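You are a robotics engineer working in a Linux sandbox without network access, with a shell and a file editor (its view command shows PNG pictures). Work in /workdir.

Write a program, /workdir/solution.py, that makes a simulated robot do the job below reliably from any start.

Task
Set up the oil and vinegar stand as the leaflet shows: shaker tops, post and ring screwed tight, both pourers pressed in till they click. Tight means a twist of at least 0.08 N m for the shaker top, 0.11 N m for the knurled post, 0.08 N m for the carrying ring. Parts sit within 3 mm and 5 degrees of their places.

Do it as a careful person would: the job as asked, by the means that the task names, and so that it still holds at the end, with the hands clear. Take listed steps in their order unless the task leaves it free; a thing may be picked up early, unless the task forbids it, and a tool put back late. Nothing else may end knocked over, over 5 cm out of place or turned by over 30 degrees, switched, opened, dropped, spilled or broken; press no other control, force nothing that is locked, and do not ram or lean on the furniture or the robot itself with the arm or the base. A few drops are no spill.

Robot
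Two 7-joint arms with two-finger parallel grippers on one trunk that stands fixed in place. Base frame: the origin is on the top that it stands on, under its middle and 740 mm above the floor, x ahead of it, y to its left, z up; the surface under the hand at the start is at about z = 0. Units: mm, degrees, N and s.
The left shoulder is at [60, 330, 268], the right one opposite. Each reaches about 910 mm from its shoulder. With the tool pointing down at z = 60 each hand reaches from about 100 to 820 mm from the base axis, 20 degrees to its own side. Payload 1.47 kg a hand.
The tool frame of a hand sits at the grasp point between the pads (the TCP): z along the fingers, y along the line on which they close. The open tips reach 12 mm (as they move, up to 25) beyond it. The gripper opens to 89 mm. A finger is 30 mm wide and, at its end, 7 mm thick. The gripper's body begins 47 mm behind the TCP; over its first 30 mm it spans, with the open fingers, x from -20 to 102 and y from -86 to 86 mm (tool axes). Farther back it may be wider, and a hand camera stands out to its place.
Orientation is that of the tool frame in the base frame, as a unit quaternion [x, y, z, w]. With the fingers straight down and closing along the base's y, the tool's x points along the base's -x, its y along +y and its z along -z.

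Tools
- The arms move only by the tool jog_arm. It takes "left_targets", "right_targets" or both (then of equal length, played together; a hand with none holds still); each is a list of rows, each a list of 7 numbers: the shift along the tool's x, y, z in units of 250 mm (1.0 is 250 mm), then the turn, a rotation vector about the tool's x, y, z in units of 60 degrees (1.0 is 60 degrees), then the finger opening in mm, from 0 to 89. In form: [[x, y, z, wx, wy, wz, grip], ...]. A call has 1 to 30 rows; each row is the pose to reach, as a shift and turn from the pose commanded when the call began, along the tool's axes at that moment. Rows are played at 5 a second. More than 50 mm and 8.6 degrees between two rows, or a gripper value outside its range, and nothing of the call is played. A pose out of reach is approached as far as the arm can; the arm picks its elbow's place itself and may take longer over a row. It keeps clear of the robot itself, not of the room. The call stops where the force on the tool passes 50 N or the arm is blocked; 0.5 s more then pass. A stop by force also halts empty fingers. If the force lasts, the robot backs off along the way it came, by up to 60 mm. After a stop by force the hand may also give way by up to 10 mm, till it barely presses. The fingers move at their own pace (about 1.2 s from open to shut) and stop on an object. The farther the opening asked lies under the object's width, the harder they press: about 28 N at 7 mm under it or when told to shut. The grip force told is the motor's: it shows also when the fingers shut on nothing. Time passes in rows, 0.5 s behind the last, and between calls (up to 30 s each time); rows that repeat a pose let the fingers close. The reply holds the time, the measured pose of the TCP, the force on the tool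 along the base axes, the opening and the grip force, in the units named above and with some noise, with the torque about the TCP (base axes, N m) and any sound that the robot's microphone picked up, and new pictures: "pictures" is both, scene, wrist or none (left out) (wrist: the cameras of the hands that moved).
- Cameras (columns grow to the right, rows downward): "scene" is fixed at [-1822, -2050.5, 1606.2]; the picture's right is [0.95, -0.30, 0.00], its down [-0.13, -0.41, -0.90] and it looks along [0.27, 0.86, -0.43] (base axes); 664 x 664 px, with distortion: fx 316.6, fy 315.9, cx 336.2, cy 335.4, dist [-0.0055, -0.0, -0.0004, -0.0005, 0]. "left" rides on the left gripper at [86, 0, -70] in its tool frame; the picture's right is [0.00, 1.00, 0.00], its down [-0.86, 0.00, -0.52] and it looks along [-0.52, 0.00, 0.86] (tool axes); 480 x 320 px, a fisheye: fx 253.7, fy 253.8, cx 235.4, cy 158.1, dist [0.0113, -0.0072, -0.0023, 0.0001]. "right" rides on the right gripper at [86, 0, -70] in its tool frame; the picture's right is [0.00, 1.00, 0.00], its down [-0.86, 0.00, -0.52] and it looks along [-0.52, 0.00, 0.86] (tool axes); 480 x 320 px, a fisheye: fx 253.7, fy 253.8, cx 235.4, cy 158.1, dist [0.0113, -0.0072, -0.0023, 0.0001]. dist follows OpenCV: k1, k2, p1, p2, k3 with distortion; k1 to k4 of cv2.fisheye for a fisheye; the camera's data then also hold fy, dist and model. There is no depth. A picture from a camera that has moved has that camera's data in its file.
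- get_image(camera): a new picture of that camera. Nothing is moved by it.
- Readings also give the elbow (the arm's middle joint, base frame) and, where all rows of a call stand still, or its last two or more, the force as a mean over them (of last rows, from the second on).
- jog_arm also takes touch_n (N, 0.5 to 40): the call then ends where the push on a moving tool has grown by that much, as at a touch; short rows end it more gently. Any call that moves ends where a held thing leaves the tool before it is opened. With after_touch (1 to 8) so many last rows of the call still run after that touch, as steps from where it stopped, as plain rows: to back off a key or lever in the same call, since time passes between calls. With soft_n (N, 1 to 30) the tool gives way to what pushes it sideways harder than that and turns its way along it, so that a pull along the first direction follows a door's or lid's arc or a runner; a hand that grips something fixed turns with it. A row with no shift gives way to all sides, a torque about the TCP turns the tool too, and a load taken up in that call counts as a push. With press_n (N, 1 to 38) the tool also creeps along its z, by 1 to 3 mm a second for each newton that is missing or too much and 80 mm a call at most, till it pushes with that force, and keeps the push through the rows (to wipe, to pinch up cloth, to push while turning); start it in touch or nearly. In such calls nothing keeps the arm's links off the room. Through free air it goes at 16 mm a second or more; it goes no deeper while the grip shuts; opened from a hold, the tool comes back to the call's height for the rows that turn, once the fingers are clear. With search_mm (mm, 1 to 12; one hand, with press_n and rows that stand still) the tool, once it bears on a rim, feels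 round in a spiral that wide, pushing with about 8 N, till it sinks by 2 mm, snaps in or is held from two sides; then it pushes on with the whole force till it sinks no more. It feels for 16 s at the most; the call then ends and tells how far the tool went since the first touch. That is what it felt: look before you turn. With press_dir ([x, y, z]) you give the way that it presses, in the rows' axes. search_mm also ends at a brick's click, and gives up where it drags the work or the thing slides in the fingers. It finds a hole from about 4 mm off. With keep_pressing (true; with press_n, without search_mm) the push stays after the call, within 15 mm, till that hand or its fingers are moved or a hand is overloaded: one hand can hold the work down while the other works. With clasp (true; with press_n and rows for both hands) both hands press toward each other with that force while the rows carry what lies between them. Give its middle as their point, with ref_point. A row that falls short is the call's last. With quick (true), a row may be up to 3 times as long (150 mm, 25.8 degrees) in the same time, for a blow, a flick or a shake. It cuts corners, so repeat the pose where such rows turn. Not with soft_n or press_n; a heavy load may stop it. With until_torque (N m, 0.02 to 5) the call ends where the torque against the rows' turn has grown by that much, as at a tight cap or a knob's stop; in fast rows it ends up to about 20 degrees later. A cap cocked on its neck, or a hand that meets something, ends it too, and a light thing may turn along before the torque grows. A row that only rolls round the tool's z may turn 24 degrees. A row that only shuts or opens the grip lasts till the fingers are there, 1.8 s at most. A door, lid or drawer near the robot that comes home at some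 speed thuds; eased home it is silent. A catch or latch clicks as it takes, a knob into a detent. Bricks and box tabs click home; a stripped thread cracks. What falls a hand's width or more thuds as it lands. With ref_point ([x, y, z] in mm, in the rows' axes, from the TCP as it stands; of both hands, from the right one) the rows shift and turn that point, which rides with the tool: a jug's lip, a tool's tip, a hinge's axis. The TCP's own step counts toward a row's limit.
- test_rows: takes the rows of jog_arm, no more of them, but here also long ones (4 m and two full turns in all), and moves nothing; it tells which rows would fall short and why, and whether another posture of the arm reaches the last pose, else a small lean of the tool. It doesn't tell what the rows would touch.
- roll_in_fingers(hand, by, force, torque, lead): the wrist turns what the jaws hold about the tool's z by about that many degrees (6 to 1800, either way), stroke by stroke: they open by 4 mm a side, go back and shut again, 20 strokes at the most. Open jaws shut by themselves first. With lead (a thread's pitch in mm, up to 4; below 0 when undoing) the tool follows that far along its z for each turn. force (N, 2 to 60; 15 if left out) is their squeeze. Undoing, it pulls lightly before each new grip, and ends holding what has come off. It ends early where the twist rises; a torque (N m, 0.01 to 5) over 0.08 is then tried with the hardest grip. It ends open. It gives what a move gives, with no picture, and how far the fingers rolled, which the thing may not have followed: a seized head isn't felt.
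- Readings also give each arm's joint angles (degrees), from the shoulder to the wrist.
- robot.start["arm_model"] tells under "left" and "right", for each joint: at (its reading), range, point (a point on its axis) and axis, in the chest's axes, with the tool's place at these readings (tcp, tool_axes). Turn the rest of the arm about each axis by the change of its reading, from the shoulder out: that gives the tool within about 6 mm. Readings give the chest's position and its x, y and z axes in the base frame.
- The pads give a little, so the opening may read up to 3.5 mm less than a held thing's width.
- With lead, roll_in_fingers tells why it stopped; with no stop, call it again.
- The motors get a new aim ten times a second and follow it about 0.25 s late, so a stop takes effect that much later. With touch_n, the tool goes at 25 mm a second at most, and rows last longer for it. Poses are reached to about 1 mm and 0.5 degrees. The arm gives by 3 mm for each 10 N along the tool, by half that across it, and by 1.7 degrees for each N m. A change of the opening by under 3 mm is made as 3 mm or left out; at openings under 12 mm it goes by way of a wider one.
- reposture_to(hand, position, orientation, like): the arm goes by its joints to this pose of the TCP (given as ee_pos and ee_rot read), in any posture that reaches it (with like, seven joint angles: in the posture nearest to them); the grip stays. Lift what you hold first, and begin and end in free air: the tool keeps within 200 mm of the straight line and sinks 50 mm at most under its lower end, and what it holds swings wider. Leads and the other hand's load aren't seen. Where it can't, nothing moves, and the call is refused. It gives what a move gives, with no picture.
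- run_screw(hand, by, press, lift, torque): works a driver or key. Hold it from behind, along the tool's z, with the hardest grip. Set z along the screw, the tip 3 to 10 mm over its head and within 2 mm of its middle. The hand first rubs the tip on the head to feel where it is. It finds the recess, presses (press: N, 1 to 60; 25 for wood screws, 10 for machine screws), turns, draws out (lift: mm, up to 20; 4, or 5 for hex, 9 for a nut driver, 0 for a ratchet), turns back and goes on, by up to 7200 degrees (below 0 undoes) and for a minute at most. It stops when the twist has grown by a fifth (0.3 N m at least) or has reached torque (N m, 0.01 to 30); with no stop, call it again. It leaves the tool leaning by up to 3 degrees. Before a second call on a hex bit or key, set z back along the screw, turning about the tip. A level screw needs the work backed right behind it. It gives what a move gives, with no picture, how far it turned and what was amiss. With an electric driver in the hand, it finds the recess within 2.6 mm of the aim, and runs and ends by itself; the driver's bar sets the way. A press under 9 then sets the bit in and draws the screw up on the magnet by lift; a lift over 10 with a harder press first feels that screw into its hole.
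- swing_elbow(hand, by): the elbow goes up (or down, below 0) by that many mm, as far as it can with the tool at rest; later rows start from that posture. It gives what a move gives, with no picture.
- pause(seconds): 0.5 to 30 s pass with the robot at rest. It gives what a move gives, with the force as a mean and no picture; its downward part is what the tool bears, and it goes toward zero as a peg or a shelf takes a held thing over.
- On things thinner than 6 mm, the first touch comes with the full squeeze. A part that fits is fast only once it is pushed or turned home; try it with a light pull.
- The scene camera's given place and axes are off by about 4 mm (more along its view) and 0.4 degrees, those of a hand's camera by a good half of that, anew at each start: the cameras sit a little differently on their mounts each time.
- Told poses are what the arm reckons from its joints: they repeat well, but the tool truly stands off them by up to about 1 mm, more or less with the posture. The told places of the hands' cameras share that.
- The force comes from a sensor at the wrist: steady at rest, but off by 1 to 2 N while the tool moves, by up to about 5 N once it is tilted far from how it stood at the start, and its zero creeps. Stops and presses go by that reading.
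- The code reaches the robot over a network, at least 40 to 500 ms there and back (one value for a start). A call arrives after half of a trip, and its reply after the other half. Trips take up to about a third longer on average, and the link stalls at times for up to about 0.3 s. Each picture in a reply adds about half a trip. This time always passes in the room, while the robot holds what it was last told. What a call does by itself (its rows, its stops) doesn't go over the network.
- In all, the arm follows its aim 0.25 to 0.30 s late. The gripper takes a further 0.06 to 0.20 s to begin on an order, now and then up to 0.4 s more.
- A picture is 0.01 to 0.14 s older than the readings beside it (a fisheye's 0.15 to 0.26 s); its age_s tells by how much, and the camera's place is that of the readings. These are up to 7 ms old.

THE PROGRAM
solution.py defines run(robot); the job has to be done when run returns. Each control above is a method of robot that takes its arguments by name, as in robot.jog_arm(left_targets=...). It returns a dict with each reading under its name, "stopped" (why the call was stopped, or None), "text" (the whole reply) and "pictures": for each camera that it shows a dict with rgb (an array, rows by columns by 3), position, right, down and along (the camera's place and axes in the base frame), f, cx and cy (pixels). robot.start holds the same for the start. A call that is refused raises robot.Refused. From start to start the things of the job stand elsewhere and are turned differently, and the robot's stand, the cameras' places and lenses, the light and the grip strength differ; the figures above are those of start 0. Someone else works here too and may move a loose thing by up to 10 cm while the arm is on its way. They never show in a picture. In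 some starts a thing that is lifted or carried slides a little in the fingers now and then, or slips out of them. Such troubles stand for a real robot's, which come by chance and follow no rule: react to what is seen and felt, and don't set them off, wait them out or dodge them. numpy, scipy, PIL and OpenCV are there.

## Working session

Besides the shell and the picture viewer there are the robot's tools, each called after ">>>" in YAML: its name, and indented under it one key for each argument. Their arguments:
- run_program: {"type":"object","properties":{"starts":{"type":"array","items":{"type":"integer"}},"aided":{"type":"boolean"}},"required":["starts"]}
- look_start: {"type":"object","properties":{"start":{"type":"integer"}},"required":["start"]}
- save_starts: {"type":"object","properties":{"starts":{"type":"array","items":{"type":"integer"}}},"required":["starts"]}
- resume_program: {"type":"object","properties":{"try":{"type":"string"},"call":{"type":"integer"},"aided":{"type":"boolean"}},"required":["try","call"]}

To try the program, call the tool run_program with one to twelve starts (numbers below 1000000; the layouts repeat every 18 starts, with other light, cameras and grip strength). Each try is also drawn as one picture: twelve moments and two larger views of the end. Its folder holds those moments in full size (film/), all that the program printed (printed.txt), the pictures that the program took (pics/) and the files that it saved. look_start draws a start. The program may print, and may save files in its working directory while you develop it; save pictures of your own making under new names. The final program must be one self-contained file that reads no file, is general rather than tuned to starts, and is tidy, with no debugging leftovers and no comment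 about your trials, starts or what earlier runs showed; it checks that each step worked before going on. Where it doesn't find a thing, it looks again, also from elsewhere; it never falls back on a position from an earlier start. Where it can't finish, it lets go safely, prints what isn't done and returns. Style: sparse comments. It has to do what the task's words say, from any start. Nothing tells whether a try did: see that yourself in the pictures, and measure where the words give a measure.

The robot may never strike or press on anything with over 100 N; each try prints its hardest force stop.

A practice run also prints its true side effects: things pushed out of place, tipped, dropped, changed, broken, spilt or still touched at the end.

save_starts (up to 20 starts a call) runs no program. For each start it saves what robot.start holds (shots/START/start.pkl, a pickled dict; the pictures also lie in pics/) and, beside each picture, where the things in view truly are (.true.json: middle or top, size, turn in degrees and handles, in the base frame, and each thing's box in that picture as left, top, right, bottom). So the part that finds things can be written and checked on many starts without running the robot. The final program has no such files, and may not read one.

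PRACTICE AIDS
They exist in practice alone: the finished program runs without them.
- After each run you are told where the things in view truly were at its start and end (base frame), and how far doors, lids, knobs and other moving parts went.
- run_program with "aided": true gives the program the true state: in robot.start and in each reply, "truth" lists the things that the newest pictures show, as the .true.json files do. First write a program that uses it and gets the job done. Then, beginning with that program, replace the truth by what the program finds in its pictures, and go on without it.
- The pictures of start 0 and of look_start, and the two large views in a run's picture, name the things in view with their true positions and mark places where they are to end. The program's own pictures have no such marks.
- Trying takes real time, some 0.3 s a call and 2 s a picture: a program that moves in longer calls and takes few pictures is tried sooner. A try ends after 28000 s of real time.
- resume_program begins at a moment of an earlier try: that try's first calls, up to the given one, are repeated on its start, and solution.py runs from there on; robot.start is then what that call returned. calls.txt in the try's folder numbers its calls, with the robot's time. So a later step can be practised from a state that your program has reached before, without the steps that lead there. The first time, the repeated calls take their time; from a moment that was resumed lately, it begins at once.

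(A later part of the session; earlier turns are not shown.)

```bash
cd /workdir && cat src/f_cell.py src/h_sight.py
```

```text
# ---------------------------------------------------------------- getting about

HOVER, RISE, DRAG, APART = 60, 25, 30, 128
Plan = namedtuple('Plan', 'cost arm pose joints opening hold')


class Cell:
    """The arms, what stands round them, and the ways between."""

    def __init__(self, robot):
        self.readings = dict(robot.start)
        self.arms = [Arm(robot, side, self.readings) for side in HANDS]
        feet = [drum(r, 0, z, WHITE, arm.base[0] + x, arm.base[1])
                for arm in self.arms for x, r, z in ((0, 67, 18), (0, 52, 215), (-80, 26, 70))]
        self.trunk = Thing('trunk', MAST + feet, at())
        self.things, self.last_places = [], []
        self.floor = self.doubt = 0
        self.table = None
        self.walls = np.array([[0, 1, 0, 480], [0, -1, 0, 480], [-.707, .707, 0, 580], [-.707, -.707, 0, 580]])

    def found(self):
        return [thing for thing in self.things if thing.pose is not None]

    def on_table(self, points, margin=0, front=FRONT):
        if self.table is None:
            return length(points - [300, 0, 0]) < 400 - margin
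        x, y, _ = np.moveaxis(apply(inv(self.table), points), -1, 0)
        return np.min([640 - np.abs(x), y - front, WALL - y, points[..., 0] + 130], 0) > margin

    def assembly(self, base):
        """The base and all that rides on it as one thing, and the found things that are no part of that."""
        places = {thing: place for thing in self.things if (place := thing.place_on(base)) is not None}
        whole = base
        if len(places) > 1:
            whole = Thing(base.name, np.vstack([t.solids + np.r_[p[:3, 3], [0] * 6] for t, p in places.items()]), base.pose)
        return whole, [thing for thing in self.found() if thing not in places]

    def ground(self, without):
        return Ground([self.trunk, *(thing for thing in self.assembly(without)[1] if not isinstance(thing.host, Arm))])

    def other(self, arm):
        return self.arms[arm is self.arms[0]]

    def gaps(self, arm, q, opening, load=None, other=None):
        """The free space round the arm, and round what it holds, for each row of joint angles."""
        centres, radii = arm.balls(q, opening, load)
        d = np.minimum((centres @ self.walls[:, :3].T + self.walls[:, 3]).min(-1), centres[..., 2] - self.floor)
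        d += 8 * ((radii < 4) & (d > 4))
        for thing in [self.trunk, *self.found(), *self.last_places]:
            if thing is not arm.load:
                d = np.minimum(d, thing.distance(centres))
        theirs = self.other(arm).links((self.other(arm).joints if other is None else other)[None])
        axis = np.vstack([theirs[1][0, :-2], self.other(arm).points[1], apply(theirs[0], UP * [[0], [-90], [-170]])[0]])
        d = np.minimum(d, cdist(centres.reshape(-1, 3), axis).min(1).reshape(d.shape) - APART)
        return (d - radii * np.where(radii > 15, 1.12, 1)).min(1)

    def set_table(self, plinth):
        """Takes the table to lie in line with the stand, with the wall behind, and finds each arm a rest out of the way."""
        self.table, inward = plinth, -plinth[:3, 1]
        self.walls = np.r_[inward, WALL - inward @ plinth[:3, 3]][None]
        q = np.array([[q1, *fold] for q1 in range(-90, 31, 10) for fold in (FOLDED[1:], (-14, 0, 88, 0, 106, 0))], float)
        for arm in self.arms:
            merit = np.minimum(length(arm.forward(q)[0][:, :2, 3] - plinth[:2, 3]), 520) - np.abs(q[:, 0]) + 2 * q[:, 1]
            arm.parked = q[np.argmax(merit + 20 * np.minimum(self.gaps(arm, q, OPEN, other=FOLDED), 35))]

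    def route(self, arm, goal):
        """Joint waypoints to the goal, from a roadmap whose edges are checked only when a shortest way uses them."""
        ends, load = np.array([arm.joints, goal]), arm.load_balls()
        poses = arm.forward(ends)[0]
        tight = self.gaps(arm, ends, arm.width, load) - 1
        shifts = [at(z=z) @ poses @ at(z=-back) for z, back in ((40, 0), (90, 0), (150, 0), (240, 0), (0, 70), (90, 70))]
        near, ok = arm.solve(np.array(shifts), np.tile(ends, (len(shifts), 1)))
        near = near[ok]

        def clear(q):
            away = np.abs(q[:, None] - ends).max(-1)
            ok = self.gaps(arm, q, arm.width, load) >= np.minimum((tight + margin / 35 * away).min(1), margin)
            return ok & (arm.spill_angle(q) < arm.spill_angle(ends).max() + 20)

        def free(a, b):
            q = np.linspace(a, b, int(np.abs(b - a).max() / 1.5) + 2)
            between_ends = np.abs(q[:, None] - ends).max(-1).min(1) > 15
            return not arm.shuns(q[between_ends]).any() and clear(q[1::7]).all() and clear(q).all()

        for spread, margin in ((12, 22), (30, 22), (20, 14), (50, 14), (20, 7), (50, 7)):
            mixed = ends[0] + RNG.uniform(-.3, 1.3, (120, 1)).clip(0, 1) * (ends[1] - ends[0])
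            mixed += spread * RNG.normal([0, -.5, 0, -.3, 0, 0, 0], [1, 1, 0, 1, 1, 1, 1], (120, 7))
            extra = np.vstack([near, arm.levelled(mixed[arm.allows(mixed)])])
            nodes = np.vstack([ends, extra[clear(extra) & ~arm.shuns(extra)]])
            hands = arm.forward(nodes)[0][:, :3, 3]
            cost = cdist(nodes, nodes, 'chebyshev') + cdist(hands, hands) / 5 + 20
            checked = set()
            for _ in range(400):
                total, after = dijkstra(cost, indices=1, return_predecessors=True)
                if np.isinf(total[0]):
                    break
                path = [0]
                while path[-1] != 1:
                    path.append(after[path[-1]])
                for i, j in zip(path, path[1:]):
                    if (i, j) not in checked and not free(nodes[i], nodes[j]):
                        cost[i, j] = cost[j, i] = 0
                        break
                    checked.add((i, j))
                else:
                    return nodes[path]
        arm.failed = np.vstack([arm.failed, goal])
        raise Trouble(f'no free way for the {arm.side} arm')

    def travel(self, arm, goal):
        path = self.route(arm, goal)
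        for a, b in zip(path, path[1:]):
            for parts in range(1, 9):
                q = np.linspace(a, b, 2 * parts + 1)
                hands = arm.forward(q)[0][:, :3, 3]
                if length(hands[1::2] - (hands[:-1:2] + hands[2::2]) / 2).max() < 35 and np.abs(q[2] - q[0]).max() < 150:
                    break
            for stop in q[2::2] if np.abs(b - a).max() > .5 else ():
                arm.repose(stop)

    def take_turn(self, arm, goal):
        """Brings the arm to the goal, once the other one is out of the way."""
        other = self.other(arm)
        if other.load is None and np.abs(other.joints - other.parked).max() > 5:
            self.travel(other, other.parked)
        self.travel(arm, goal)

    def rate(self, arm, poses, starts, opening):
        """Joint angles at the starts, and the cost of the straight ways from there to the poses."""
        q, ok = arm.solve(poses)
        begin = q.copy()
        begin[ok], reached = arm.solve(starts[ok], q[ok])
        ok[ok] = reached & (np.abs(begin - q)[ok].max(1) < 40)
        cost = np.full(len(q), np.inf)
        if ok.any():
            gaps = [self.gaps(arm, (q + k * (begin - q))[ok], opening, other=self.other(arm).parked) for k in (0, .3, .6, 1)]
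            gap = np.minimum(np.min(gaps, 0), gaps[-1] - 4)
            slack = np.minimum(q[ok] - arm.limits[:, 0], arm.limits[:, 1] - q[ok]).min(1).clip(0, q[ok, 3] - 20)
            cost[ok] = np.where(gap > 1, 60 / np.maximum(gap, 1), np.inf) + 20 / (slack + 2)
        cost[arm.shuns(begin) | arm.shuns(q)] += 20
        return begin, cost + np.abs(begin - arm.joints).max(1) / 80 + self.doubt * RNG.random(len(q))

    def pick_options(self, arm, part, hold, ground):
        """For each pitch, the best way to take the part, with the finger tips kept off the ground."""
        slides, last_resort = [0] if hold is part.holds[0] else [0, -5, 5, -10, 10], 8 * (hold.width > 50)
        tip = tip_reach(hold.width)
        pitch, slide, roll = (a.reshape(-1, len(part.rolls)) for a in np.meshgrid(hold.pitches, slides, part.rolls))
        poses = part.pose @ hold.spot @ pointing_down(roll, pitch)
        poses = poses @ at(x=slide + hold.shift * np.sin(np.radians(pitch)), z=hold.depth - tip)
        corners = np.array([[x, y * (hold.width / 2 + 7), tip] for x in (-15, 15) for y in (-1, 1)])
        back = (1.5 + ground.depth(apply(poses, corners)).max(-1)).clip(0) / np.maximum(-poses[..., 2, 2], .1)
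        poses, ok = poses @ at(z=-back), (back < hold.depth - 2.2) & (poses[..., 2, 2] < .1)
        best = {}
        for spare, extra in ((26, 0), (11, 4)):
            q, cost = np.zeros(ok.shape + (7,)), np.full(ok.shape, np.inf)
            q[ok], cost[ok] = self.rate(arm, poses[ok], poses[ok] @ at(z=-HOVER), hold.width + spare)
            cost += extra + last_resort + np.abs(slide) / 3 + angle_between(poses[..., :3, 2], -UP) / 8
            for i, j in enumerate(cost.argmin(1)):
                if cost[i, j] < (best[i].cost if i in best else np.inf):
                    best[i] = Plan(cost[i, j], arm, poses[i, j], q[i, j], hold.width + spare, hold)
        return list(best.values())

    def plan_place(self, arm, part, seats, held, hold):
        """The best of the seats for a part that the tool holds at the pose held, in the part's frame."""
        poses, opening = seats @ held, hold.width + 10
        q, cost = self.rate(arm, poses, at(z=part.overlap + RISE) @ poses, opening)
        ok = np.isfinite(cost)
        cost[ok] += self.rate(arm, poses[ok], poses[ok] @ at(z=-HOVER), opening)[1]
        cost += isinstance(part, Ring) * 8 * (np.abs(seats[:, :3, 0] @ seats[0, :3, 0]) < .99)
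        i = cost.argmin()
        return Plan(cost[i] / 2, arm, poses[i], q[i], opening, hold)

    def plan_pick(self, part, seats, holds):
        """The cheapest grasp that also serves to put the part on one of the seats."""
        ground = self.ground(part)
        plans = [pick._replace(cost=pick.cost + self.plan_place(arm, part, seats, inv(part.pose) @ pick.pose, hold).cost)
                 for arm in self.arms for hold in holds for pick in self.pick_options(arm, part, hold, ground)]
        return min((plan for plan in plans if plan.cost < 70), key=lambda plan: plan.cost, default=None)

    def free_spots(self, part, rests, n=1500):
        """Places on the table well away from all else, the nearest first: for each, the part's poses in one of the rests."""
        poses = frame(RNG.uniform([100, -550, 0], [700, 550, 0], (n, 3))) @ rot_z(RNG.uniform(0, 360, n)) @ RNG.choice(rests, n)
        points = apply(poses, part.skin[::4])
        room = np.min([thing.distance(points) for thing in [self.trunk, *self.found()] if thing is not part], (0, 2))
        room *= (self.on_table(points, 90) & (apply(inv(self.table), points)[..., 1] < 220)).all(1)
        cost = length(points.mean(1) - part.middle) + 200 * RNG.random(n) - 30 * room.clip(0, 50)
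        return poses[np.argsort(cost)[:30], None] @ rot_z(part.rolls - part.rolls[0])

    def resting_places(self, part):
        """Poses in which to set a part down the same way up as it was taken."""
        rest = min(part.rests, key=lambda rest: abs(rest[2, 2] - part.taken[2, 2]))
        return np.vstack(self.free_spots(part, [rest]))

    def plan_detour(self, part, seats):
        """A grasp and a place on the table from which the part is easier to fit."""
        start, fallback = part.pose, None
        for stops in self.free_spots(part, part.rests[:1] if part.spills else part.rests[isinstance(part, Post):]):
            plan = self.plan_pick(part, stops, part.holds)
            if plan:
                part.pose = stops[0]
                onward = self.plan_pick(part, seats, part.holds[:1])
                part.pose = start
                if onward and onward.cost < 35:
                    return plan, stops
                if not fallback or stops[0, 2, 2] > fallback[1][0, 2, 2]:
                    fallback = plan, stops
        return fallback or (None, None)

    def plan_drag(self, part, n=300):
        """Where to set the shut finger tips on the part, and the shift that draws it into the open."""
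        ground, points, shifts = self.ground(part), apply(part.pose, part.skin), DRAG * round_about(DRAG, 8)
        swept = points + shifts[:, None, None] * np.linspace(.2, 1, 5)[:, None, None]
        beside = swept[:, -1:] + 22 * round_about(22, 10)[:, None]
        crowding = 5 * np.mean(ground.depth(swept) > 3, (1, 2)) + np.mean(ground.depth(beside) > 3, (1, 2))
        shift = frame(shifts[np.argmin(crowding + .02 * RNG.random(len(shifts)))])
        shell = np.vstack(apply(part.pose, part.shell))
        crest = shell[shell[:, 2] > shell[:, 2].max() - 2].mean(0) - .1 * shift[:3, 3]
        poses = frame(crest, RNG.normal(0, [20, 20, 0], (n, 3))) @ pointing_down(RNG.uniform(0, 360, n))
        lowest_edge = -np.clip(8 * poses[:, 2, :2], -1, 1) * [12, 4]
        poses = at(z=9) @ poses @ at(*-lowest_edge.T, -tip_reach(0))
        plans = []
        for arm in self.arms:
            (q, cost), (_, onward) = (self.rate(arm, each, each @ at(z=-HOVER), 0) for each in (poses, shift @ poses))
            cost += onward + angle_between(poses[:, :3, 2], -UP) - np.abs(poses[:, :3, 0] @ shift[:3, 3]) / 2
            plans.append(Plan(cost.min(), arm, poses[cost.argmin()], q[cost.argmin()], 0, None))
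        return min(plans, key=lambda plan: plan.cost), shift

    def plan_strokes(self, grip, opening, least):
        """The arm with the widest free range of rolls about a grip from above; these rolls, and their joints."""
        plans = []
        for arm in self.arms:
            rolls = np.arange(0, 360, 6.)
            poses = grip @ rot_z(rolls)
            q, cost = self.rate(arm, poses, poses @ at(z=-HOVER), opening)
            free = np.isfinite(cost) & (cost <= max(25, cost.min() + 8) + self.doubt)
            joined = free & np.roll(free, 1) & (np.abs(q - np.roll(q, 1, 0)).max(1) < 20)
            for first in np.nonzero(free & ~joined)[0]:
                n = np.argmin(np.roll(joined, -first - 1)) + 1
                busy = np.abs(arm.joints - arm.parked).max() > 5
                if 6 * n > least:
                    plans.append((n * (2 if busy else 1), arm, rolls[first] + 6 * np.arange(n), np.roll(q, -first, 0)[:n]))
        if not plans:
            raise Trouble('no room to turn the hand')
        return max(plans, key=lambda plan: plan[0])[1:]


# ---------------------------------------------------------------- looking

SPOTS = np.mgrid[-60:900:40, -700:720:40, 0:1].reshape(3, -1).T
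SEEN, CLEAR, MEMORY = .42, .66, 20


def quality(view, points, things):
    """How well the view shows the points, from 0 to 1."""
    uv, ways = view.project(points), points - view.eye
    hidden = view.sample(view.covered(things).astype(np.float32), uv.reshape(-1, len(SPOTS), 2)).reshape(uv.shape[:-1])
    return view.inside(uv, 15) * (1 - hidden) * np.clip((720 - length(ways)) / 300, .03, 1)


def around(centre, spread):
    weights = np.exp(-(length(SPOTS - centre * [1, 1, 0]) / spread) ** 2 / 2) + 1e-9
    return weights / weights.sum()


def best_of(options):
    return max(options, key=lambda option: option[0], default=(0, None))


ANYWHERE = around(np.array([350, 0, 0]), 330)


class Sight:
    """Takes pictures and keeps the poses of the cell's things up to date."""

    def __init__(self, cell):
        self.cell = cell
        self.told = {arm: inv(arm.pose) @ told_pose(cell.readings['pictures'][arm.side]) for arm in cell.arms}
        self.mounts, self.finger_views, self.last = {}, {arm: [] for arm in cell.arms}, {}
        self.evidence, self.prior, self.seen = [], ANYWHERE, np.zeros(len(SPOTS))
        for arm in cell.arms:
            self.take_in(arm, cell.readings['pictures'][arm.side])

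    def calibrate(self, arm, picture):
        """Finds where the camera truly sits from the outline of the open fingers."""
        views, fingers = self.finger_views[arm], Thing('fingers', FINGER_ENDS, at())
        views.append(View(picture, self.told[arm]))
        fit(fingers, views, [2, 2, 3.5, .2, .2, .2], self.told[arm])
        self.mounts[arm] = inv(fingers.pose) @ self.told[arm]

    def take_in(self, arm, picture):
        if arm not in self.mounts or arm.width > OPEN - 1 and len(self.finger_views[arm]) < 5:
            self.calibrate(arm, picture)
        blockers = [Thing('hand', hand_solids(arm.width), arm.pose), self.cell.trunk]
        for each in self.cell.arms:
            centres, radii = each.balls(each.joints[None], each.width)
            solids = [drum(r, z - r, z + r, WHITE, x, y) for (x, y, z), r in zip(centres[0], radii)]
            blockers.append(Thing('arm', solids[:12] if each is arm else solids, at()))
        self.last[arm] = View(picture, arm.pose @ self.mounts[arm], blockers)
        return self.last[arm]

    def look(self, arm):
        """Takes a picture, and gives up the loose things that it shows to be gone."""
        arm.call('pause', seconds=.5)
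        view = self.take_in(arm, arm.robot.get_image(camera=arm.side)['pictures'][arm.side])
        view.evidence = Evidence(view, self.cell.found())
        for thing in view.evidence.doubtful:
            if thing.host is None and thing.pose is not None and length(thing.middle - view.eye) < 450:
                if self.refit(thing, view, [3, 3, 0, 0, 0, 3]) < SEEN - .1:
                    self.lose(thing)
        return view

    def lose(self, thing):
        """Gives up the thing's pose. The arms still keep off that place till it is found."""
        self.cell.last_places += [Thing(each.name, each.hull, each.pose) for each in self.cell.found()
                                  if each.place_on(thing) is not None and not isinstance(each.host, Arm)]
        self.prior = around(thing.middle, 80) + .2 * around(thing.middle, 250) + .05 * ANYWHERE
        self.evidence, self.seen, thing.last_seen = [], 0 * self.seen, thing.middle
        thing.host = thing.local = None
        return Trouble(f'the {thing.name} is not where it was')

    def refit(self, thing, view, sigma, pivot=None, restarts=(at(),), wider=None):
        """Corrects the pose of the thing, with all that it carries; if it shows poorly, also from the restarts (moves
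        in the base frame) with a wider sigma. Returns how well it showed, NaN if it is out of sight."""
        whole, others = self.cell.assembly(thing)
        before, best = thing.pose, fit(whole, [view], sigma, pivot, others)
        merit, pose, middle = best, whole.pose, whole.middle
        for move in restarts if best < CLEAR else ():
            whole.pose = move @ before
            support = fit(whole, [view], wider or np.multiply(sigma, 3), None if pivot is None else move @ pivot, others)
            penalty = .05 + .01 * min(length(whole.middle - middle), 20)
            if support - penalty > merit:
                best, merit, pose = support, support - penalty, whole.pose
        thing.pose = pose if best > SEEN else before
        return best

    def verify(self, thing, pose, evidence, lean):
        """A pose near to this one and how well the thing's edges show there; 0 unless its marks show bare table."""
        whole, others = self.cell.assembly(thing)
        whole.pose, turn = pose, 300 / length(whole.high - whole.low)
        views = [each.view for each in evidence[-5:]]
        support = fit(whole, views, [3, 3, 3 * lean, turn * lean, turn * lean, turn], others=others)
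        good = support > thing.sharpness and sum(each.bare_share(whole) > .6 for each in self.evidence[-10:]) < len(evidence)
        for mark in apply(whole.pose, whole.shell[whole.hull[:, 8] == TABLE]):
            if good and max(np.mean(each.lookup(each.view.project(mark), TABLE) > .2) for each in self.evidence) < .4:
                self.attend(thing, whole.pose, mark[0])
                good = False
        pose, thing.local = whole.pose, None
        return support if good else 0, pose

    def adopt(self, thing, support, pose):
        if support:
            thing.local = pose
            for each in self.evidence:
                each.explain(thing)
        return support > 0

    def attend(self, thing, pose, place):
        """Keeps a pose in mind for the next picture, and draws that toward the place."""
        thing.hunches = [pose, *thing.hunches[:2]]
        self.prior = np.maximum(self.prior, .2 * around(place, 50))

    def judge(self, thing, poses, lean):
        """The best of the poses that two pictures agree on. A place that only one shows is marked for another look."""
        whole, options = self.cell.assembly(thing)[0], []
        for pose in poses:
            scores = np.array([each.likeness(whole, pose[None])[0] for each in self.evidence])
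            if (scores > .35).sum() > 1:
                evidence = [self.evidence[i] for i in np.nonzero(scores > .25)[0]]
                support, pose = self.verify(thing, pose, evidence, lean)
                options.append((support, pose))
                if thing.handled and pose[2, 2] < .9:
                    options.append(self.verify(thing, pose @ thing.end_for_end, evidence, lean))
            elif scores.max() > .45:
                self.attend(thing, pose, pose[:3, 3])
        return best_of(options)

    def detect(self, thing, source, lean):
        """Sets the thing's pose if it is found. A weak match counts only after more pictures."""
        whole, ground = self.cell.assembly(thing)[0], self.cell.ground(thing)

        def possible(points):
            sunk = np.mean((ground.depth(points) > 2) & (points[..., 2] > 0), -1)
            return self.cell.on_table(points, front=thing.front).all(-1) & (sunk < .3) & (points[..., 2].min(-1) < 45)

        poses, thing.hunches = thing.hunches, []
        for rest in thing.rests if thing.handled or len(self.evidence) == MEMORY else thing.rests[:1]:
            poses = [*candidates(whole, source, self.evidence[-10:], rest, possible, ground if lean else None), *poses]
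        support, pose = self.judge(thing, poses, lean)
        if thing.handled and 0 < support < CLEAR:
            support, pose = best_of([(support, pose), self.judge(thing, ground.settle(whole, shaken(whole, pose)), True)])
        if 0 < support < CLEAR - .015 * (len(self.evidence) - 2):
            self.attend(thing, pose, pose[:3, 3])
            return False
        return self.adopt(thing, support, pose)

    def recall(self, part):
        """Tries a part that was last seen at its seat on that seat, where its material may not stand out."""
        if part.base.pose is None or part.last_seen is None:
            return False
        seat = part.base.pose @ part.seat @ at(z=part.travel / 2)
        near = [each for each in self.evidence if length(each.view.eye - seat[:3, 3]) < 450
                and each.view.inside(each.view.project(seat[:3, 3]), 20)]
        if len(near) < 2 or length((part.last_seen - seat[:3, 3])[:2]) > 25:
            return False
        return self.adopt(part, *best_of(self.verify(part, seat @ rot_z(spin), near, True) for spin in part.guises))

    def turn_over(self, part, view):
        """Turns the part end for end if the picture shows it so. Seen from its open end, the outline suits both ways."""
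        options = []
        for pose in part.pose, part.pose @ part.end_for_end:
            part.pose, open_end_shows = pose, (view.eye - pose[:3, 3]) @ pose[:3, 2] < 0
            options.append((self.refit(part, view, [4, 4, 0, 0, 0, 6]) + .08 * open_end_shows, part.pose))
        over = options[1][0] > max(options[0][0], SEEN)
        part.pose = options[int(over)][1]
        return over

    def best_view(self):
        """The arm and joint angles that show the most of what is needed for the least travel."""
        cell, n, options = self.cell, 400, []
        need = self.prior * .3 ** self.seen * np.where(cell.on_table(SPOTS, 30), 1, .02 if cell.table is not None else .2)
        loaded = [arm for arm in cell.arms if arm.load]
        for arm in loaded or cell.arms:
            if cell.table is None:
                places = RNG.uniform([270, -130, 350], [400, 130, 420], (n, 3))
            else:
                places = SPOTS[RNG.choice(len(need), n, p=need / need.sum())] + RNG.normal([0, 0, 290], [130, 130, 60], (n, 3))
            upright = loaded and arm.load.spills
            turns = at(*-arm.pose[:3, 3]) @ arm.pose if upright else pointing_down(0, RNG.uniform(-25, 10, n))
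            poses = frame(places) @ rot_z(RNG.uniform(0, 360, n)) @ turns
            q, ok = arm.solve(poses)
            ok &= places[:, 0] > 100
            ok[ok] = cell.gaps(arm, q[ok], OPEN, arm.load_balls(), cell.other(arm).parked) > 30
            ok &= ~arm.shuns(q)
            q, poses, view = q[ok], poses[ok] @ self.mounts[arm], copy(self.last[arm])
            if not len(q):
                continue
            seen = quality(view, apply(view.pose @ inv(poses), SPOTS), view.blockers[:1])
            effort = 200 + np.abs(q - arm.joints).max(1) + np.abs(cell.other(arm).joints - cell.other(arm).parked).max()
            for i in np.argsort(-seen @ need / effort)[:12]:
                view.pose = poses[i]
                options.append((seen[i] * (quality(view, SPOTS, [cell.trunk, *cell.found()]) > 0) @ need / effort[i], arm, q[i]))
        if not options:
            raise Trouble('no place to look from')
        return best_of(options)[1:]

    def look_round(self):
        arm, joints = self.best_view()
        if arm.load is None and arm.grip < OPEN:
            arm.set_grip(OPEN)
        self.cell.take_turn(arm, joints)
        return self.look(arm)

    def study(self, view):
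        cell = self.cell
        self.evidence = [*self.evidence[1 - MEMORY:], view.evidence]
        self.seen += quality(view, SPOTS, [*view.blockers, *cell.found()])
        awaited = set()
        for thing in cell.things:
            # A part is not looked for while a larger one of its material is missing, whose foot might pass for it.
            if thing.local is not None or len(self.evidence) < 2 or awaited & set(thing.skin_kinds):
                continue
            leans = (False, True)[:1 + (isinstance(thing, Part) and len(self.evidence) > (3 if thing.handled else 15))]
            tasks = [(source, lean) for lean in leans for source in self.evidence[::-1] if (thing, lean) not in source.searched]
            for source, lean in tasks:
                source.searched.add((thing, lean))
            if not (thing.handled and self.recall(thing)):
                any(self.detect(thing, *task) for task in tasks)
            if cell.table is None:
                if thing.local is None:
                    return
                cell.set_table(thing.pose)
            if thing.local is None and isinstance(thing, Part):
                awaited |= set(thing.skin_kinds)

    def search(self):
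        """Looks from place to place till all things are found."""
        cell = self.cell
        for _ in range(20):
            missing = [thing for thing in cell.things if thing.local is None]
            cell.floor = max([0] + [min(cell.assembly(thing)[0].high[2], 265) for thing in missing])
            if not missing:
                cell.last_places = []
                return
            self.study(self.look_round())
        self.seen /= 2
        raise Trouble('not found: ' + ', '.join(thing.name for thing in missing))
```

```bash
cd /workdir && cat src/j_job.py src/c_arm.py
```

```text
# ---------------------------------------------------------------- the job

TIGHT, RUN_IN, PUTS, PATIENCE = .2, 24, 3, 3600
# Places to try round a seat: along the camera's line of sight, where the picture tells least, and across it.
DABS = sorted(((u, v, 0) for u in np.arange(-4.5, 5, 1.5) for v in np.arange(-3, 4, 1.5) if u * u + 2 * v * v < 21),
              key=lambda dab: dab[0] ** 2 + 2 * dab[1] ** 2)


class Job:
    def __init__(self, robot):
        self.cell = Cell(robot)
        self.sight = Sight(self.cell)
        plinth = self.plinth = Thing('plinth', PLINTH)
        shakers = [Shaker('salt shaker', plinth, at(*SQUARE_SEATS[0], 20)),
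                   Shaker('pepper shaker', plinth, at(*SQUARE_SEATS[1], 20), BLACK)]
        bottles = [Bottle('oil bottle', plinth, at(*ROUND_SEATS[0], 20), GREEN),
                   Bottle('vinegar bottle', plinth, at(*ROUND_SEATS[1], 20), RED)]
        post = Post('knurled post', plinth, at(*STUD, 20))
        self.parts = [*shakers, *(Top('shaker top', shaker, at(z=48)) for shaker in shakers),
                      post, Ring('carrying ring', post, at(z=130)),
                      *bottles, *(Pourer('pourer', bottle, at(z=100)) for bottle in bottles)]
        self.cell.things = [plinth, Leaflet('leaflet', Leaflet.solids), Block('block', Block.solids),
                            *sorted(self.parts, key=lambda part: -np.prod(part.high - part.low))]
        self.stops, self.puts = None, 0

    def seats(self, part):
        pose = part.base.pose @ part.seat @ at(z=part.travel)
        pose[:3, :3] = self.plinth.pose[:3, :3]
        return pose @ rot_z(part.spins)

    def is_seated(self, part):
        off, slack = inv(self.seats(part)[0]) @ part.pose, 2 if part.home or part.turned > 200 else 1
        return (length(off[:2, 3]) < 2.8 * slack and -part.travel - 6 < off[2, 3] < 2.8 * slack
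                and angle_between(off[:3, 2], UP) < 4 * slack)

    def check_stand(self, view):
        plinth = self.plinth
        if plinth.pose is None:
            raise Trouble('the stand was moved')
        plinth.pose = at(z=-plinth.pose[2, 3]) @ plinth.pose
        if self.sight.refit(plinth, view, [3, 3, .3, 0, 0, 2]) < SEEN:
            raise self.sight.lose(plinth)

    def plan_grasp(self, part):
        """A grasp on the part or its loose twin, and the places to set it down at if that grasp cannot fit it."""
        cell, seats = self.cell, self.seats(part)
        for detour in False, True:
            for twin in (each for each in self.parts if each.name == part.name and each.host is None):
                part.trade_places(twin)
                plan, stops = cell.plan_detour(part, seats) if detour else (cell.plan_pick(part, seats, part.holds[:1]), None)
                if plan:
                    return plan, stops
                part.trade_places(twin)
        self.drag_out(part)
        self.sight.lose(part)
        raise Trouble(f'no way to take hold of the {part.name} where it lay')

    def drag_out(self, part):
        (cost, arm, pose, joints, *_), shift = self.cell.plan_drag(part)
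        if np.isinf(cost):
            return
        part.handled = True
        arm.set_grip(0)
        self.cell.take_turn(arm, joints)
        if any(arm.straight(each, step=4, touch_n=4)['stopped'] for each in (pose, at(z=-15) @ pose)):
            arm.straight(shift @ arm.aim, step=2, press_n=4, press_dir=(-arm.aim[2, :3]).tolist())
        arm.straight(arm.aim @ at(z=-HOVER), step=10)

    def pick(self, part, plan):
        cell, sight, arm, hold = self.cell, self.sight, plan.arm, plan.hold
        held, before = inv(part.pose) @ plan.pose, part.middle
        arm.set_grip(plan.opening)
        cell.take_turn(arm, plan.joints)
        view = sight.look(arm)
        if len(cell.found()) < len(cell.things):
            return
        for thing in cell.things:
            if thing is not part and thing.host is None and thing.distance(before) < 80:
                sight.refit(thing, view, [2, 2, 0, 0, 0, 2])
        if isinstance(part, Top) and (part.handled or part.pose[2, 2] < .9) and sight.turn_over(part, view):
            return
        upright, cornered = abs(part.pose[2, 2]) > .9, isinstance(part, Shaker)
        restarts = frame(before) @ rot_z([0, 30, -30] if upright and cornered else [0]) @ frame(-before)
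        if not sight.refit(part, view, [4, 4, 0, 0, 0, 6 * (cornered or not upright)], restarts=restarts) > SEEN:
            raise sight.lose(part)
        pose = part.pose @ held
        if length(part.middle - before) > 12 or length(turn_of(inv(plan.pose) @ pose)) > 15:
            return
        if np.isinf(cell.rate(arm, pose[None], pose[None] @ at(z=-HOVER), plan.opening)[1][0]):
            return
        part.handled = True
        arm.straight(pose @ at(z=-HOVER + 15))
        if arm.straight(pose, step=5, touch_n=7)['stopped']:
            raise sight.lose(part)
        arm.set_grip(0)
        if abs(arm.width - hold.width) > 3.5:
            raise sight.lose(part)
        arm.load, arm.hold, arm.held_width, arm.grasp = part, hold, arm.width, inv(held)
        part.taken, part.host, part.local, part.turned, part.home = part.pose, arm, inv(held), 0, False
        arm.follow(at(z=np.array([.5, 1, 2, 3, 5, 10, RISE])) @ arm.aim)

    def bring_over(self, arm, seats):
        """Brings the part in the hand over one of the seats. Returns that seat's number and a picture from there."""
        part = arm.load
        part.local = arm.grasp
        plan = self.cell.plan_place(arm, part, seats, inv(part.local), arm.hold)
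        if np.isinf(plan.cost):
            self.puts = PUTS
            raise Trouble(f'the {part.name} cannot be put down with this grasp')
        chosen = length((seats - plan.pose @ part.local).reshape(-1, 16)).argmin()
        self.cell.take_turn(arm, plan.joints)
        view = self.sight.look(arm)
        pads, sideways = arm.pose @ at(z=tip_reach(arm.width) - arm.hold.depth), np.cross(arm.pose[:3, 1], UP)
        slides = [frame(aside * sideways - down * UP) for aside in (-8, 0, 8) for down in (3, 11)]
        support = self.sight.refit(part, view, [1.6 - abs(arm.pose[2, 2]), .3, 2, .3, 3, .5], pads, slides, [5, .3, 5, .3, 6, .5])
        if support < SEEN - .1 and self.puts <= PUTS:
            self.puts = PUTS
            raise Trouble(f'the {part.name} does not sit in the hand as meant')
        return chosen, view

    def lower(self, arm, seat, entry, beyond=8):
        """Lowers the part till it touches, slowly from the height entry above the seat on.
        Returns how high it stands then, if it has not slid down in the fingers."""
        target = seat @ inv(arm.load.local)
        if length((arm.aim - target)[:2, 3]) > .1:
            arm.straight(at(z=entry + 12) @ target, step=10)
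        if not arm.straight(at(z=entry + 5) @ target, step=4, touch_n=7)['stopped']:
            lag = (arm.aim - arm.pose)[:3, 3] * [1, 1, 0]
            if not arm.straight(at(*lag - beyond * UP) @ target, step=1.5, touch_n=5)['stopped']:
                raise Trouble(f'the {arm.load.name} met no seat')
        return (arm.pose @ arm.grasp - seat)[2, 3]

    def dab_in(self, arm, seat, eye):
        """Dabs the part down round its seat till one dab proves clearly lower than the rim, then round that one."""
        overlap, toward = arm.load.overlap, seat[:3, 3] - eye
        shifts = at(*(rot_z(np.degrees(np.arctan2(toward[1], toward[0])))[:3, :3] @ np.transpose(DABS)))
        slid = max(0, (arm.pose @ arm.grasp - arm.load.pose)[2, 3])
        spots, tried, heights, entered = list(shifts @ seat), [], [], False
        while spots:
            tried.append(spots.pop(0))
            heights.append(self.lower(arm, tried[-1], overlap))
            if not entered and min(heights) < np.clip(max(heights), overlap, overlap + slid + 2) - .45 * overlap:
                entered, spots = True, list(shifts[:9] @ tried[np.argmin(heights)])
            if entered and heights[-1] < min(heights) + 1:
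                return
            arm.straight(at(z=overlap + 3) @ arm.aim, step=10)
        raise Trouble(f'the {arm.load.name} does not go in')

    def let_go(self, arm, host, pose):
        part, arm.load = arm.load, None
        part.host = host
        part.pose = pose
        arm.set_grip(arm.held_width + 10)
        arm.straight(arm.aim @ at(z=-HOVER))

    def put(self, arm):
        part, base = arm.load, arm.load.base
        chosen, view = self.bring_over(arm, self.seats(part))
        self.check_stand(view)
        if base is not self.plinth and not self.sight.refit(base, view, [.7, .7, 0, 0, 0, 1.5], restarts=()) > SEEN:
            raise Trouble(f'the {base.name} is not seen in its place')
        seat = self.seats(part)[chosen]
        self.dab_in(arm, seat, view.eye)
        if (part.pose - seat)[2, 3] > 2.3:
            arm.jog(arm.aim[None], hold=4, press_n=9, press_dir=(-arm.aim[2, :3]).tolist())
        self.let_go(arm, base, seat)
        self.check_seated(arm, part)

    def check_seated(self, arm, part):
        view, meant = self.sight.look(arm), part.local
        self.check_stand(view)
        if self.sight.refit(part, view, [.7, .7, 2, 1, 1, 2], part.pose, restarts=()) < SEEN or not self.is_seated(part):
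            raise self.sight.lose(part)
        part.local = meant

    def reach_down(self, part, opening):
        """Brings a hand just above the seated part. Returns the arm, the grip pose, its roll and all the free rolls."""
        hold, ring = part.finish, isinstance(part, Ring)
        from_above = hold.spot @ pointing_down(0) @ at(z=hold.depth - tip_reach(hold.width))
        arm, rolls, joints = self.cell.plan_strokes(part.pose @ from_above, opening, 180 if ring else 48)
        first = np.argmax(rolls % 180 == 0) if ring else 0 if part.turns else len(rolls) // 2
        arm.set_grip(opening)
        self.cell.take_turn(arm, joints[first])
        view, place = self.sight.look(arm), part.local[:3, 3]
        self.check_stand(view)
        if self.sight.refit(part, view, [1.2, 1.2, 0, 0, 0, 3 * ring], restarts=()) < SEEN:
            raise self.sight.lose(part)
        grip = part.pose @ from_above
        part.local[:3, 3] = place
        arm.straight(grip @ rot_z(rolls[first]) @ at(z=-45))
        if arm.straight(grip @ rot_z(rolls[first]), step=5, touch_n=7)['stopped']:
            raise Trouble(f'the hand met something at the {part.name}')
        return arm, grip, rolls[first], rolls

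    def press(self, part):
        """Presses on the collar with the finger tips, astride the spout, till it clicks."""
        arm = self.reach_down(part, part.finish.width)[0]
        start, zero, arm.heard = arm.aim, arm.read('wrist_force'), ''
        for depth in np.arange(4, 40, 1.5):
            arm.straight(start @ at(z=depth))
            force = arm.read('wrist_force') - zero
            if 'snap' in arm.heard or force[2] > 41:
                break
            start = at(*.15 * force[:2]) @ start
        if 'snap' in arm.heard:
            part.local, part.home = part.local @ at(z=-part.travel), True
        arm.straight(start @ at(z=-HOVER), step=10)
        self.check_seated(arm, part)
        if not part.home:
            raise Trouble('the pourer does not click')

    def screw(self, part):
        ring, width, total = isinstance(part, Ring), part.finish.width, 360 * part.turns
        opening, before = 56 if ring else width + 12, part.turned
        arm, grip, roll, rolls = self.reach_down(part, opening)
        if ring and not part.turned:
            roll = self.square_up(arm, part, grip, roll, rolls)
        for _ in range(30):
            zero, idle = arm.read('wrist_force'), arm.read('wrist_torque')[2]
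            arm.set_grip(0)
            if abs(arm.width - width) > 3.5:
                raise self.sight.lose(part)
            grip = at(*.1 * (arm.read('wrist_force') - zero)[:2]) @ grip
            span = rolls[-1] - roll
            fast = np.clip(total - 60 - part.turned, 0, span)
            angles = np.r_[np.linspace(0, fast, int(fast / 22) + 2), np.linspace(fast, span, int((span - fast) / 4) + 2)]
            angles = np.unique(angles)[1:]
            sunk = (np.minimum(part.turned + angles, total) - min(part.turned, total)) * part.travel / total
            reply = arm.follow(grip @ rot_z(roll + angles) @ at(z=sunk), until_torque=TIGHT)
            tight = reply['stopped'] or arm.read('wrist_torque')[2] - idle > .8 * TIGHT
            done = (turn_of(inv(grip @ rot_z(roll)) @ arm.pose)[2] + 10) % 360 - 10
            sunk = np.interp(done, angles, sunk)
            part.turned += done
            part.local = part.local @ rot_z(-done) @ at(z=-sunk)
            grip = grip @ at(z=sunk)
            arm.set_grip(opening)
            if tight or part.turned > total + 400:
                break
            roll = arm.roll(grip, roll + done, rolls[0] + (roll + done - rolls[0]) % 180 * ring)
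        # A stop that comes too soon counts only if a new grip meets it again.
        part.home = bool(tight) and (part.turned > total - 100 or before > max(total / 2, part.turned - 30))
        arm.straight(arm.aim @ at(z=-HOVER))
        if not tight:
            raise self.sight.lose(part)
        self.check_seated(arm, part)
        if not part.home:
            raise Trouble(f'the {part.name} is not yet tight')

    def square_up(self, arm, ring, grip, roll, rolls):
        """The ring ends a little past whole turns from where its thread takes, and the thread takes anew only after a
        forward turn. So the ring is eased up and turned forward into line with the stand. Returns the hand's roll."""
        in_line = roll + (turn_of(inv(self.plinth.pose) @ ring.pose)[2] - 3) % 180 + np.array([-180, 0, 180])
        in_line = in_line[(in_line >= rolls[0] + RUN_IN) & (in_line < rolls[-1])]
        if not len(in_line):
            return roll
        goal, raised = in_line[np.abs(in_line - roll).argmin()], grip @ at(z=-3.4)
        arm.set_grip(0)
        arm.straight(raised @ rot_z(roll), step=.35)
        arm.roll(raised, arm.roll(raised, roll, goal - RUN_IN), goal)
        arm.straight(grip @ rot_z(goal) @ at(z=.4), step=.7)
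        ring.local = ring.local @ rot_z(roll - goal)
        return goal

    def set_down(self, arm):
        part, stop = arm.load, self.stops[self.bring_over(arm, self.stops)[0]]
        self.lower(arm, stop, 0, 25)
        self.let_go(arm, None, stop)
        if self.puts > PUTS:
            self.sight.lose(part)

    def advance(self, part):
        """Does the next thing that the part needs."""
        cell = self.cell
        self.sight.search()
        if isinstance(part.host, Arm):
            self.puts += 1
            if self.puts > PUTS:
                self.stops = cell.resting_places(part)
            self.put(part.host) if self.stops is None else self.set_down(part.host)
        elif part.host is None and self.is_seated(part):
            part.ride_on(part.base)
            part.local[:3] = (part.seat @ at(z=part.travel * (not part.turned)) @ rot_z(turn_of(part.local)[2]))[:3]
        elif part.host is None:
            (plan, self.stops), self.puts = self.plan_grasp(part), 0
            self.pick(part, plan)
        elif not part.done:
            self.screw(part) if part.turns else self.press(part)

    def inspect(self):
        """Looks over the finished stand; a part that two pictures miss is given up. Tells whether all is there."""
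        sight, misses = self.sight, dict.fromkeys(self.parts, 0)
        sight.prior, sight.seen = around(self.plinth.middle, 90), 0 * sight.seen
        for _ in range(4):
            view = sight.look_round()
            self.check_stand(view)
            for part in list(misses):
                support = sight.refit(part, view, [.3, .3, .3, 0, 0, 0], restarts=())
                misses[part] += support < SEEN - .1
                if support >= SEEN - .1:
                    del misses[part]
            if not misses:
                return True
        if max(misses.values()) > 1:
            raise sight.lose(max(misses, key=misses.get))
        return False

    def back_off(self, arm):
        arm.call('pause', seconds=1)
        if arm.lost_load():
            self.sight.lose(arm.load)
            arm.load = None
        if arm.load is None and arm.read('finger_force') > 5:
            arm.set_grip(arm.width + 12)
        if self.cell.gaps(arm, arm.joints[None], arm.width, arm.load_balls())[0] < 15 or arm.pose[2, 3] < 150:
            arm.straight(at(z=RISE) @ arm.aim if arm.load else arm.aim @ at(z=-40))

    def fold_arms(self):
        for arm in self.cell.arms:
            arm.straight(at(z=max(0, 340 - arm.aim[2, 3])) @ arm.aim, step=40)
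        self.cell.floor = 265
        for arm in self.cell.arms:
            self.cell.travel(arm, FOLDED)
            self.sight.study(self.sight.look(arm))

    def attempt(self, action, *arguments):
        try:
            return action(*arguments)
        except Trouble as trouble:
            print(trouble)
            self.cell.doubt += 2
            for arm in self.cell.arms if action != self.back_off else ():
                self.attempt(self.back_off, arm)

    def run(self):
        cell, tries = self.cell, Counter()
        self.attempt(self.fold_arms)
        while cell.readings['clock'] < PATIENCE:
            part = next((part for part in [arm.load for arm in cell.arms] + self.parts if part and not part.done), None)
            cell.doubt *= part in tries
            tries[part] += 1
            if tries[part] > (24 if part else 3) or not part and self.attempt(self.inspect):
                break
            if part:
                self.attempt(self.advance, part)
        for arm in cell.arms:
            if arm.load:
                self.stops, self.puts = cell.resting_places(arm.load), PUTS + 1
                any(self.attempt(self.set_down, arm) for _ in range(4) if arm.load)
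            self.attempt(cell.travel, arm, arm.parked)
        undone = [part.name for part in self.parts if not part.done]
        print('Not done: ' + ', '.join(undone) if undone else 'The stand is set up.')


def run(robot):
    Job(robot).run()
# ---------------------------------------------------------------- arms

FOLDED = np.array([0, -45, 0, 125, 0, 100, 0.])


class Arm:
    """One arm's kinematics, with the third joint kept still (at zero the elbow is up), and its jog commands."""

    def __init__(self, robot, side, readings):
        self.robot, self.side, self.readings = robot, side, readings
        model = readings['arm_model'][side]
        chest = at(*readings['chest position'])
        chest[:3, :3] = np.transpose(readings['chest axes'])
        self.zero = np.array(model['at'])
        self.limits = np.array(model['range']) + [4, -4]
        self.limits[5, 0] = 12
        self.points = apply(chest, np.array(model['point']))
        self.axes = unit(np.array(model['axis']) @ chest[:3, :3].T)
        self.cross = np.cross(np.eye(3), self.axes[:, None])
        tool = at(*model['tcp'])
        tool[:3, :3] = np.transpose(model['tool_axes'])
        self.tool = chest @ tool
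        self.base = self.points[0] * [1, 1, 0]
        self.outward = np.sign(self.forward(FOLDED[None])[2][0, 3, 1] * self.base[1])
        self.aim, self.grip = self.pose, min(self.width, OPEN)
        self.load = self.hold = self.held_width = self.grasp = None
        self.heard = ''
        self.parked, self.failed = FOLDED, np.zeros((0, 7))

    def read(self, name):
        return np.array(self.readings[f'{self.side}_{name}'], float)

    @property
    def pose(self):
        return frame(self.read('ee_pos'), Rotation.from_quat(self.read('ee_rot')).as_rotvec(degrees=True))

    @property
    def joints(self):
        return self.read('joint angles')

    @property
    def width(self):
        return float(self.read('width'))

    def forward(self, q):
        """Tool poses, joint points and joint axes for rows of joint angles."""
        a = np.radians(q - self.zero)[:, :, None, None]
        turns = np.eye(3) + np.sin(a) * self.cross + (1 - np.cos(a)) * (self.cross @ self.cross)
        T = np.tile(np.eye(4), (len(q), 1, 1))
        points, axes = np.empty((2, len(q), 7, 3))
        R, t = T[:, :3, :3], T[:, :3, 3]
        for i in range(7):
            points[:, i], axes[:, i] = R @ self.points[i] + t, R @ self.axes[i]
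            R[:] = R @ turns[:, i]
            t[:] = points[:, i] - R @ self.points[i]
        return T @ self.tool, points, axes

    def facing(self, points):
        d = points - self.base
        return np.degrees(np.arctan2(d[..., 1], d[..., 0])) * np.sign(self.axes[0, 2])

    def solve(self, poses, seed=None):
        """Joint angles for the poses, and which of the poses are within reach."""
        poses = poses.reshape(-1, 4, 4)
        q = np.zeros((len(poses), 7)) + ([0, 0, 0, 105, 0, 75, 0] if seed is None else seed)
        if seed is None:
            q[:, 0] = self.facing(poses[:, :3, 3] - 250 * poses[:, :3, 2])
            T, _, axes = self.forward(q)
            D = inv(T) @ poses
            roll = np.degrees(np.arctan2(D[:, 1, 0] - D[:, 0, 1], D[:, 0, 0] + D[:, 1, 1]))
            q[:, 6] = roll * np.sign(np.sum(axes[:, 6] * T[:, :3, 2], 1))
        left = np.arange(len(q))
        for _ in range(25):
            if not len(left):
                break
            T, points, axes = self.forward(q[left])
            miss = np.hstack([(poses[left, :3, 3] - T[:, :3, 3]) / 300, np.radians(turn_of(poses[left] @ inv(T)))])
            J = np.concatenate([np.cross(axes, T[:, None, :3, 3] - points) / 300, axes], 2)
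            J[:, 2] = 0
            step = (J @ np.linalg.solve(J.transpose(0, 2, 1) @ J + 2e-3 * np.eye(6), miss[..., None]))[..., 0]
            q[left] += np.degrees(step / np.maximum(1, 2 * np.abs(step).max(1, keepdims=True)))
            left = left[np.abs(miss).max(1) > 5e-4]
        q = (q + 180) % 360 - 180
        ok = self.allows(q)
        ok[left] = False
        return q, ok

    def allows(self, q):
        return ((q > self.limits[:, 0]) & (q < self.limits[:, 1])).all(-1) & (q[..., 3] > 24)

    def shuns(self, q):
        """Whether the postures are close to one that the arm failed to take."""
        return (np.abs(q[:, None] - self.failed)[..., :6].max(-1) < 8).any(1)

    def links(self, q):
        """Tool poses, and balls round the upper arm and the forearm; the last two are housings that stand out sideways."""
        T, points, axes = self.forward(q)
        shoulder, elbow, wrist = points[:, 1], points[:, 3], points[:, 5]
        bend = wrist + axes[:, 4] * np.sum((elbow - wrist) * axes[:, 4], 1, keepdims=True)
        centres = [wrist + (bend - wrist) * k for k in (0, .2, .4, .6, .8, 1)]
        centres += [elbow, points[:, 2], (points[:, 2] + shoulder) / 2, (wrist + T[:, :3, 3] - 247 * T[:, :3, 2]) / 2]
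        centres += [elbow + 62 * self.outward * axes[:, 3], bend + 35 * self.outward * axes[:, 3]]
        return T, np.stack(centres, 1), np.array([55, 48, 48, 50, 50, 50, 62, 62, 68, 52, 48, 48.])

    def balls(self, q, opening, load=None):
        T, centres, radii = self.links(q)
        hand = hand_balls(opening) if load is None else np.vstack([hand_balls(opening), load])
        return np.hstack([centres, apply(T, hand[:, :3])]), np.r_[radii, hand[:, 3]]

    def load_balls(self):
        if self.load is None:
            return None
        balls = self.load.balls()
        return np.c_[apply(self.load.local, balls[:, :3]), balls[:, 3]]

    def spill_angle(self, q):
        if self.load is None or not self.load.spills:
            return np.zeros(len(q))
        return angle_between((self.forward(q)[0] @ self.load.local)[:, :3, 2], UP)

    def levelled(self, q):
        """Postures near to these in which an open vessel in the hand stands upright."""
        if not self.spill_angle(q).any():
            return q
        poses = self.forward(q)[0]
        axis = (poses @ self.load.local)[:, :3, 2]
        righting = frame(turn=unit(np.cross(axis, UP)) * angle_between(axis, UP)[:, None])
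        poses[:, :3, :3] = (righting @ poses)[:, :3, :3]
        q, ok = self.solve(poses, q)
        return q[ok]

    def call(self, tool, **options):
        try:
            reply = getattr(self.robot, tool)(**options)
        except self.robot.Refused as refusal:
            raise Trouble(f'{tool} was refused: {refusal}')
        self.readings.update(reply)
        self.heard += str(reply.get('heard', ''))
        return reply

    def lost_load(self):
        return self.load is not None and self.width < self.held_width - 4

    def jog(self, poses, hold=0, **options):
        """Plays the poses as rows. Returns the reply; only a stop that the options ask for is no trouble."""
        D = inv(self.aim) @ poses
        rows = np.c_[D[:, :3, 3] / 250, turn_of(D) / 60, np.full(len(D), self.grip)].tolist()
        reply = self.call('jog_arm', pictures='none', **{f'{self.side}_targets': rows + rows[-1:] * hold}, **options)
        short = any('out of reach' in key for key in reply)
        self.aim = self.pose if reply['stopped'] or short or 'press_n' in options else poses[-1]
        if self.load is None and 'left the tool' in (reply['stopped'] or ''):
            return self.straight(poses[-1], step=10, **options)
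        if reply['stopped'] and not ('asked' in reply['stopped'] or 'press_n' in options) or short:
            raise Trouble(reply['stopped'] or 'out of reach')
        return reply

    def follow(self, poses, hold=0, **options):
        for start in range(0, len(poses), 26):
            reply = self.jog(poses[start:start + 26], hold if start + 26 >= len(poses) else 0, **options)
            if reply['stopped']:
                break
        return reply

    def straight(self, pose, step=25, hold=0, **options):
        return self.follow(between(self.aim, pose, step, 5), hold, **options)

    def roll(self, pose, start, end):
        self.follow(pose @ rot_z(np.linspace(start, end, int(abs(end - start) / 22) + 2)[1:]))
        return end

        self.grip = float(np.clip(opening, 0, OPEN))
        return self.jog(self.aim[None])

    def repose(self, q):
        pose = self.forward(q[None])[0][0]
        self.failed = np.vstack([self.failed, q])
        reply = self.call('reposture_to', hand=self.side, position=pose[:3, 3].tolist(), like=q.tolist(),
                          orientation=Rotation.from_matrix(pose[:3, :3]).as_quat().tolist())
        self.failed = self.failed[:-1]
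        self.aim = self.pose if reply['stopped'] else pose
        if reply['stopped'] or self.lost_load():
            raise Trouble(reply['stopped'] or f'the {self.load.name} slipped out')
```

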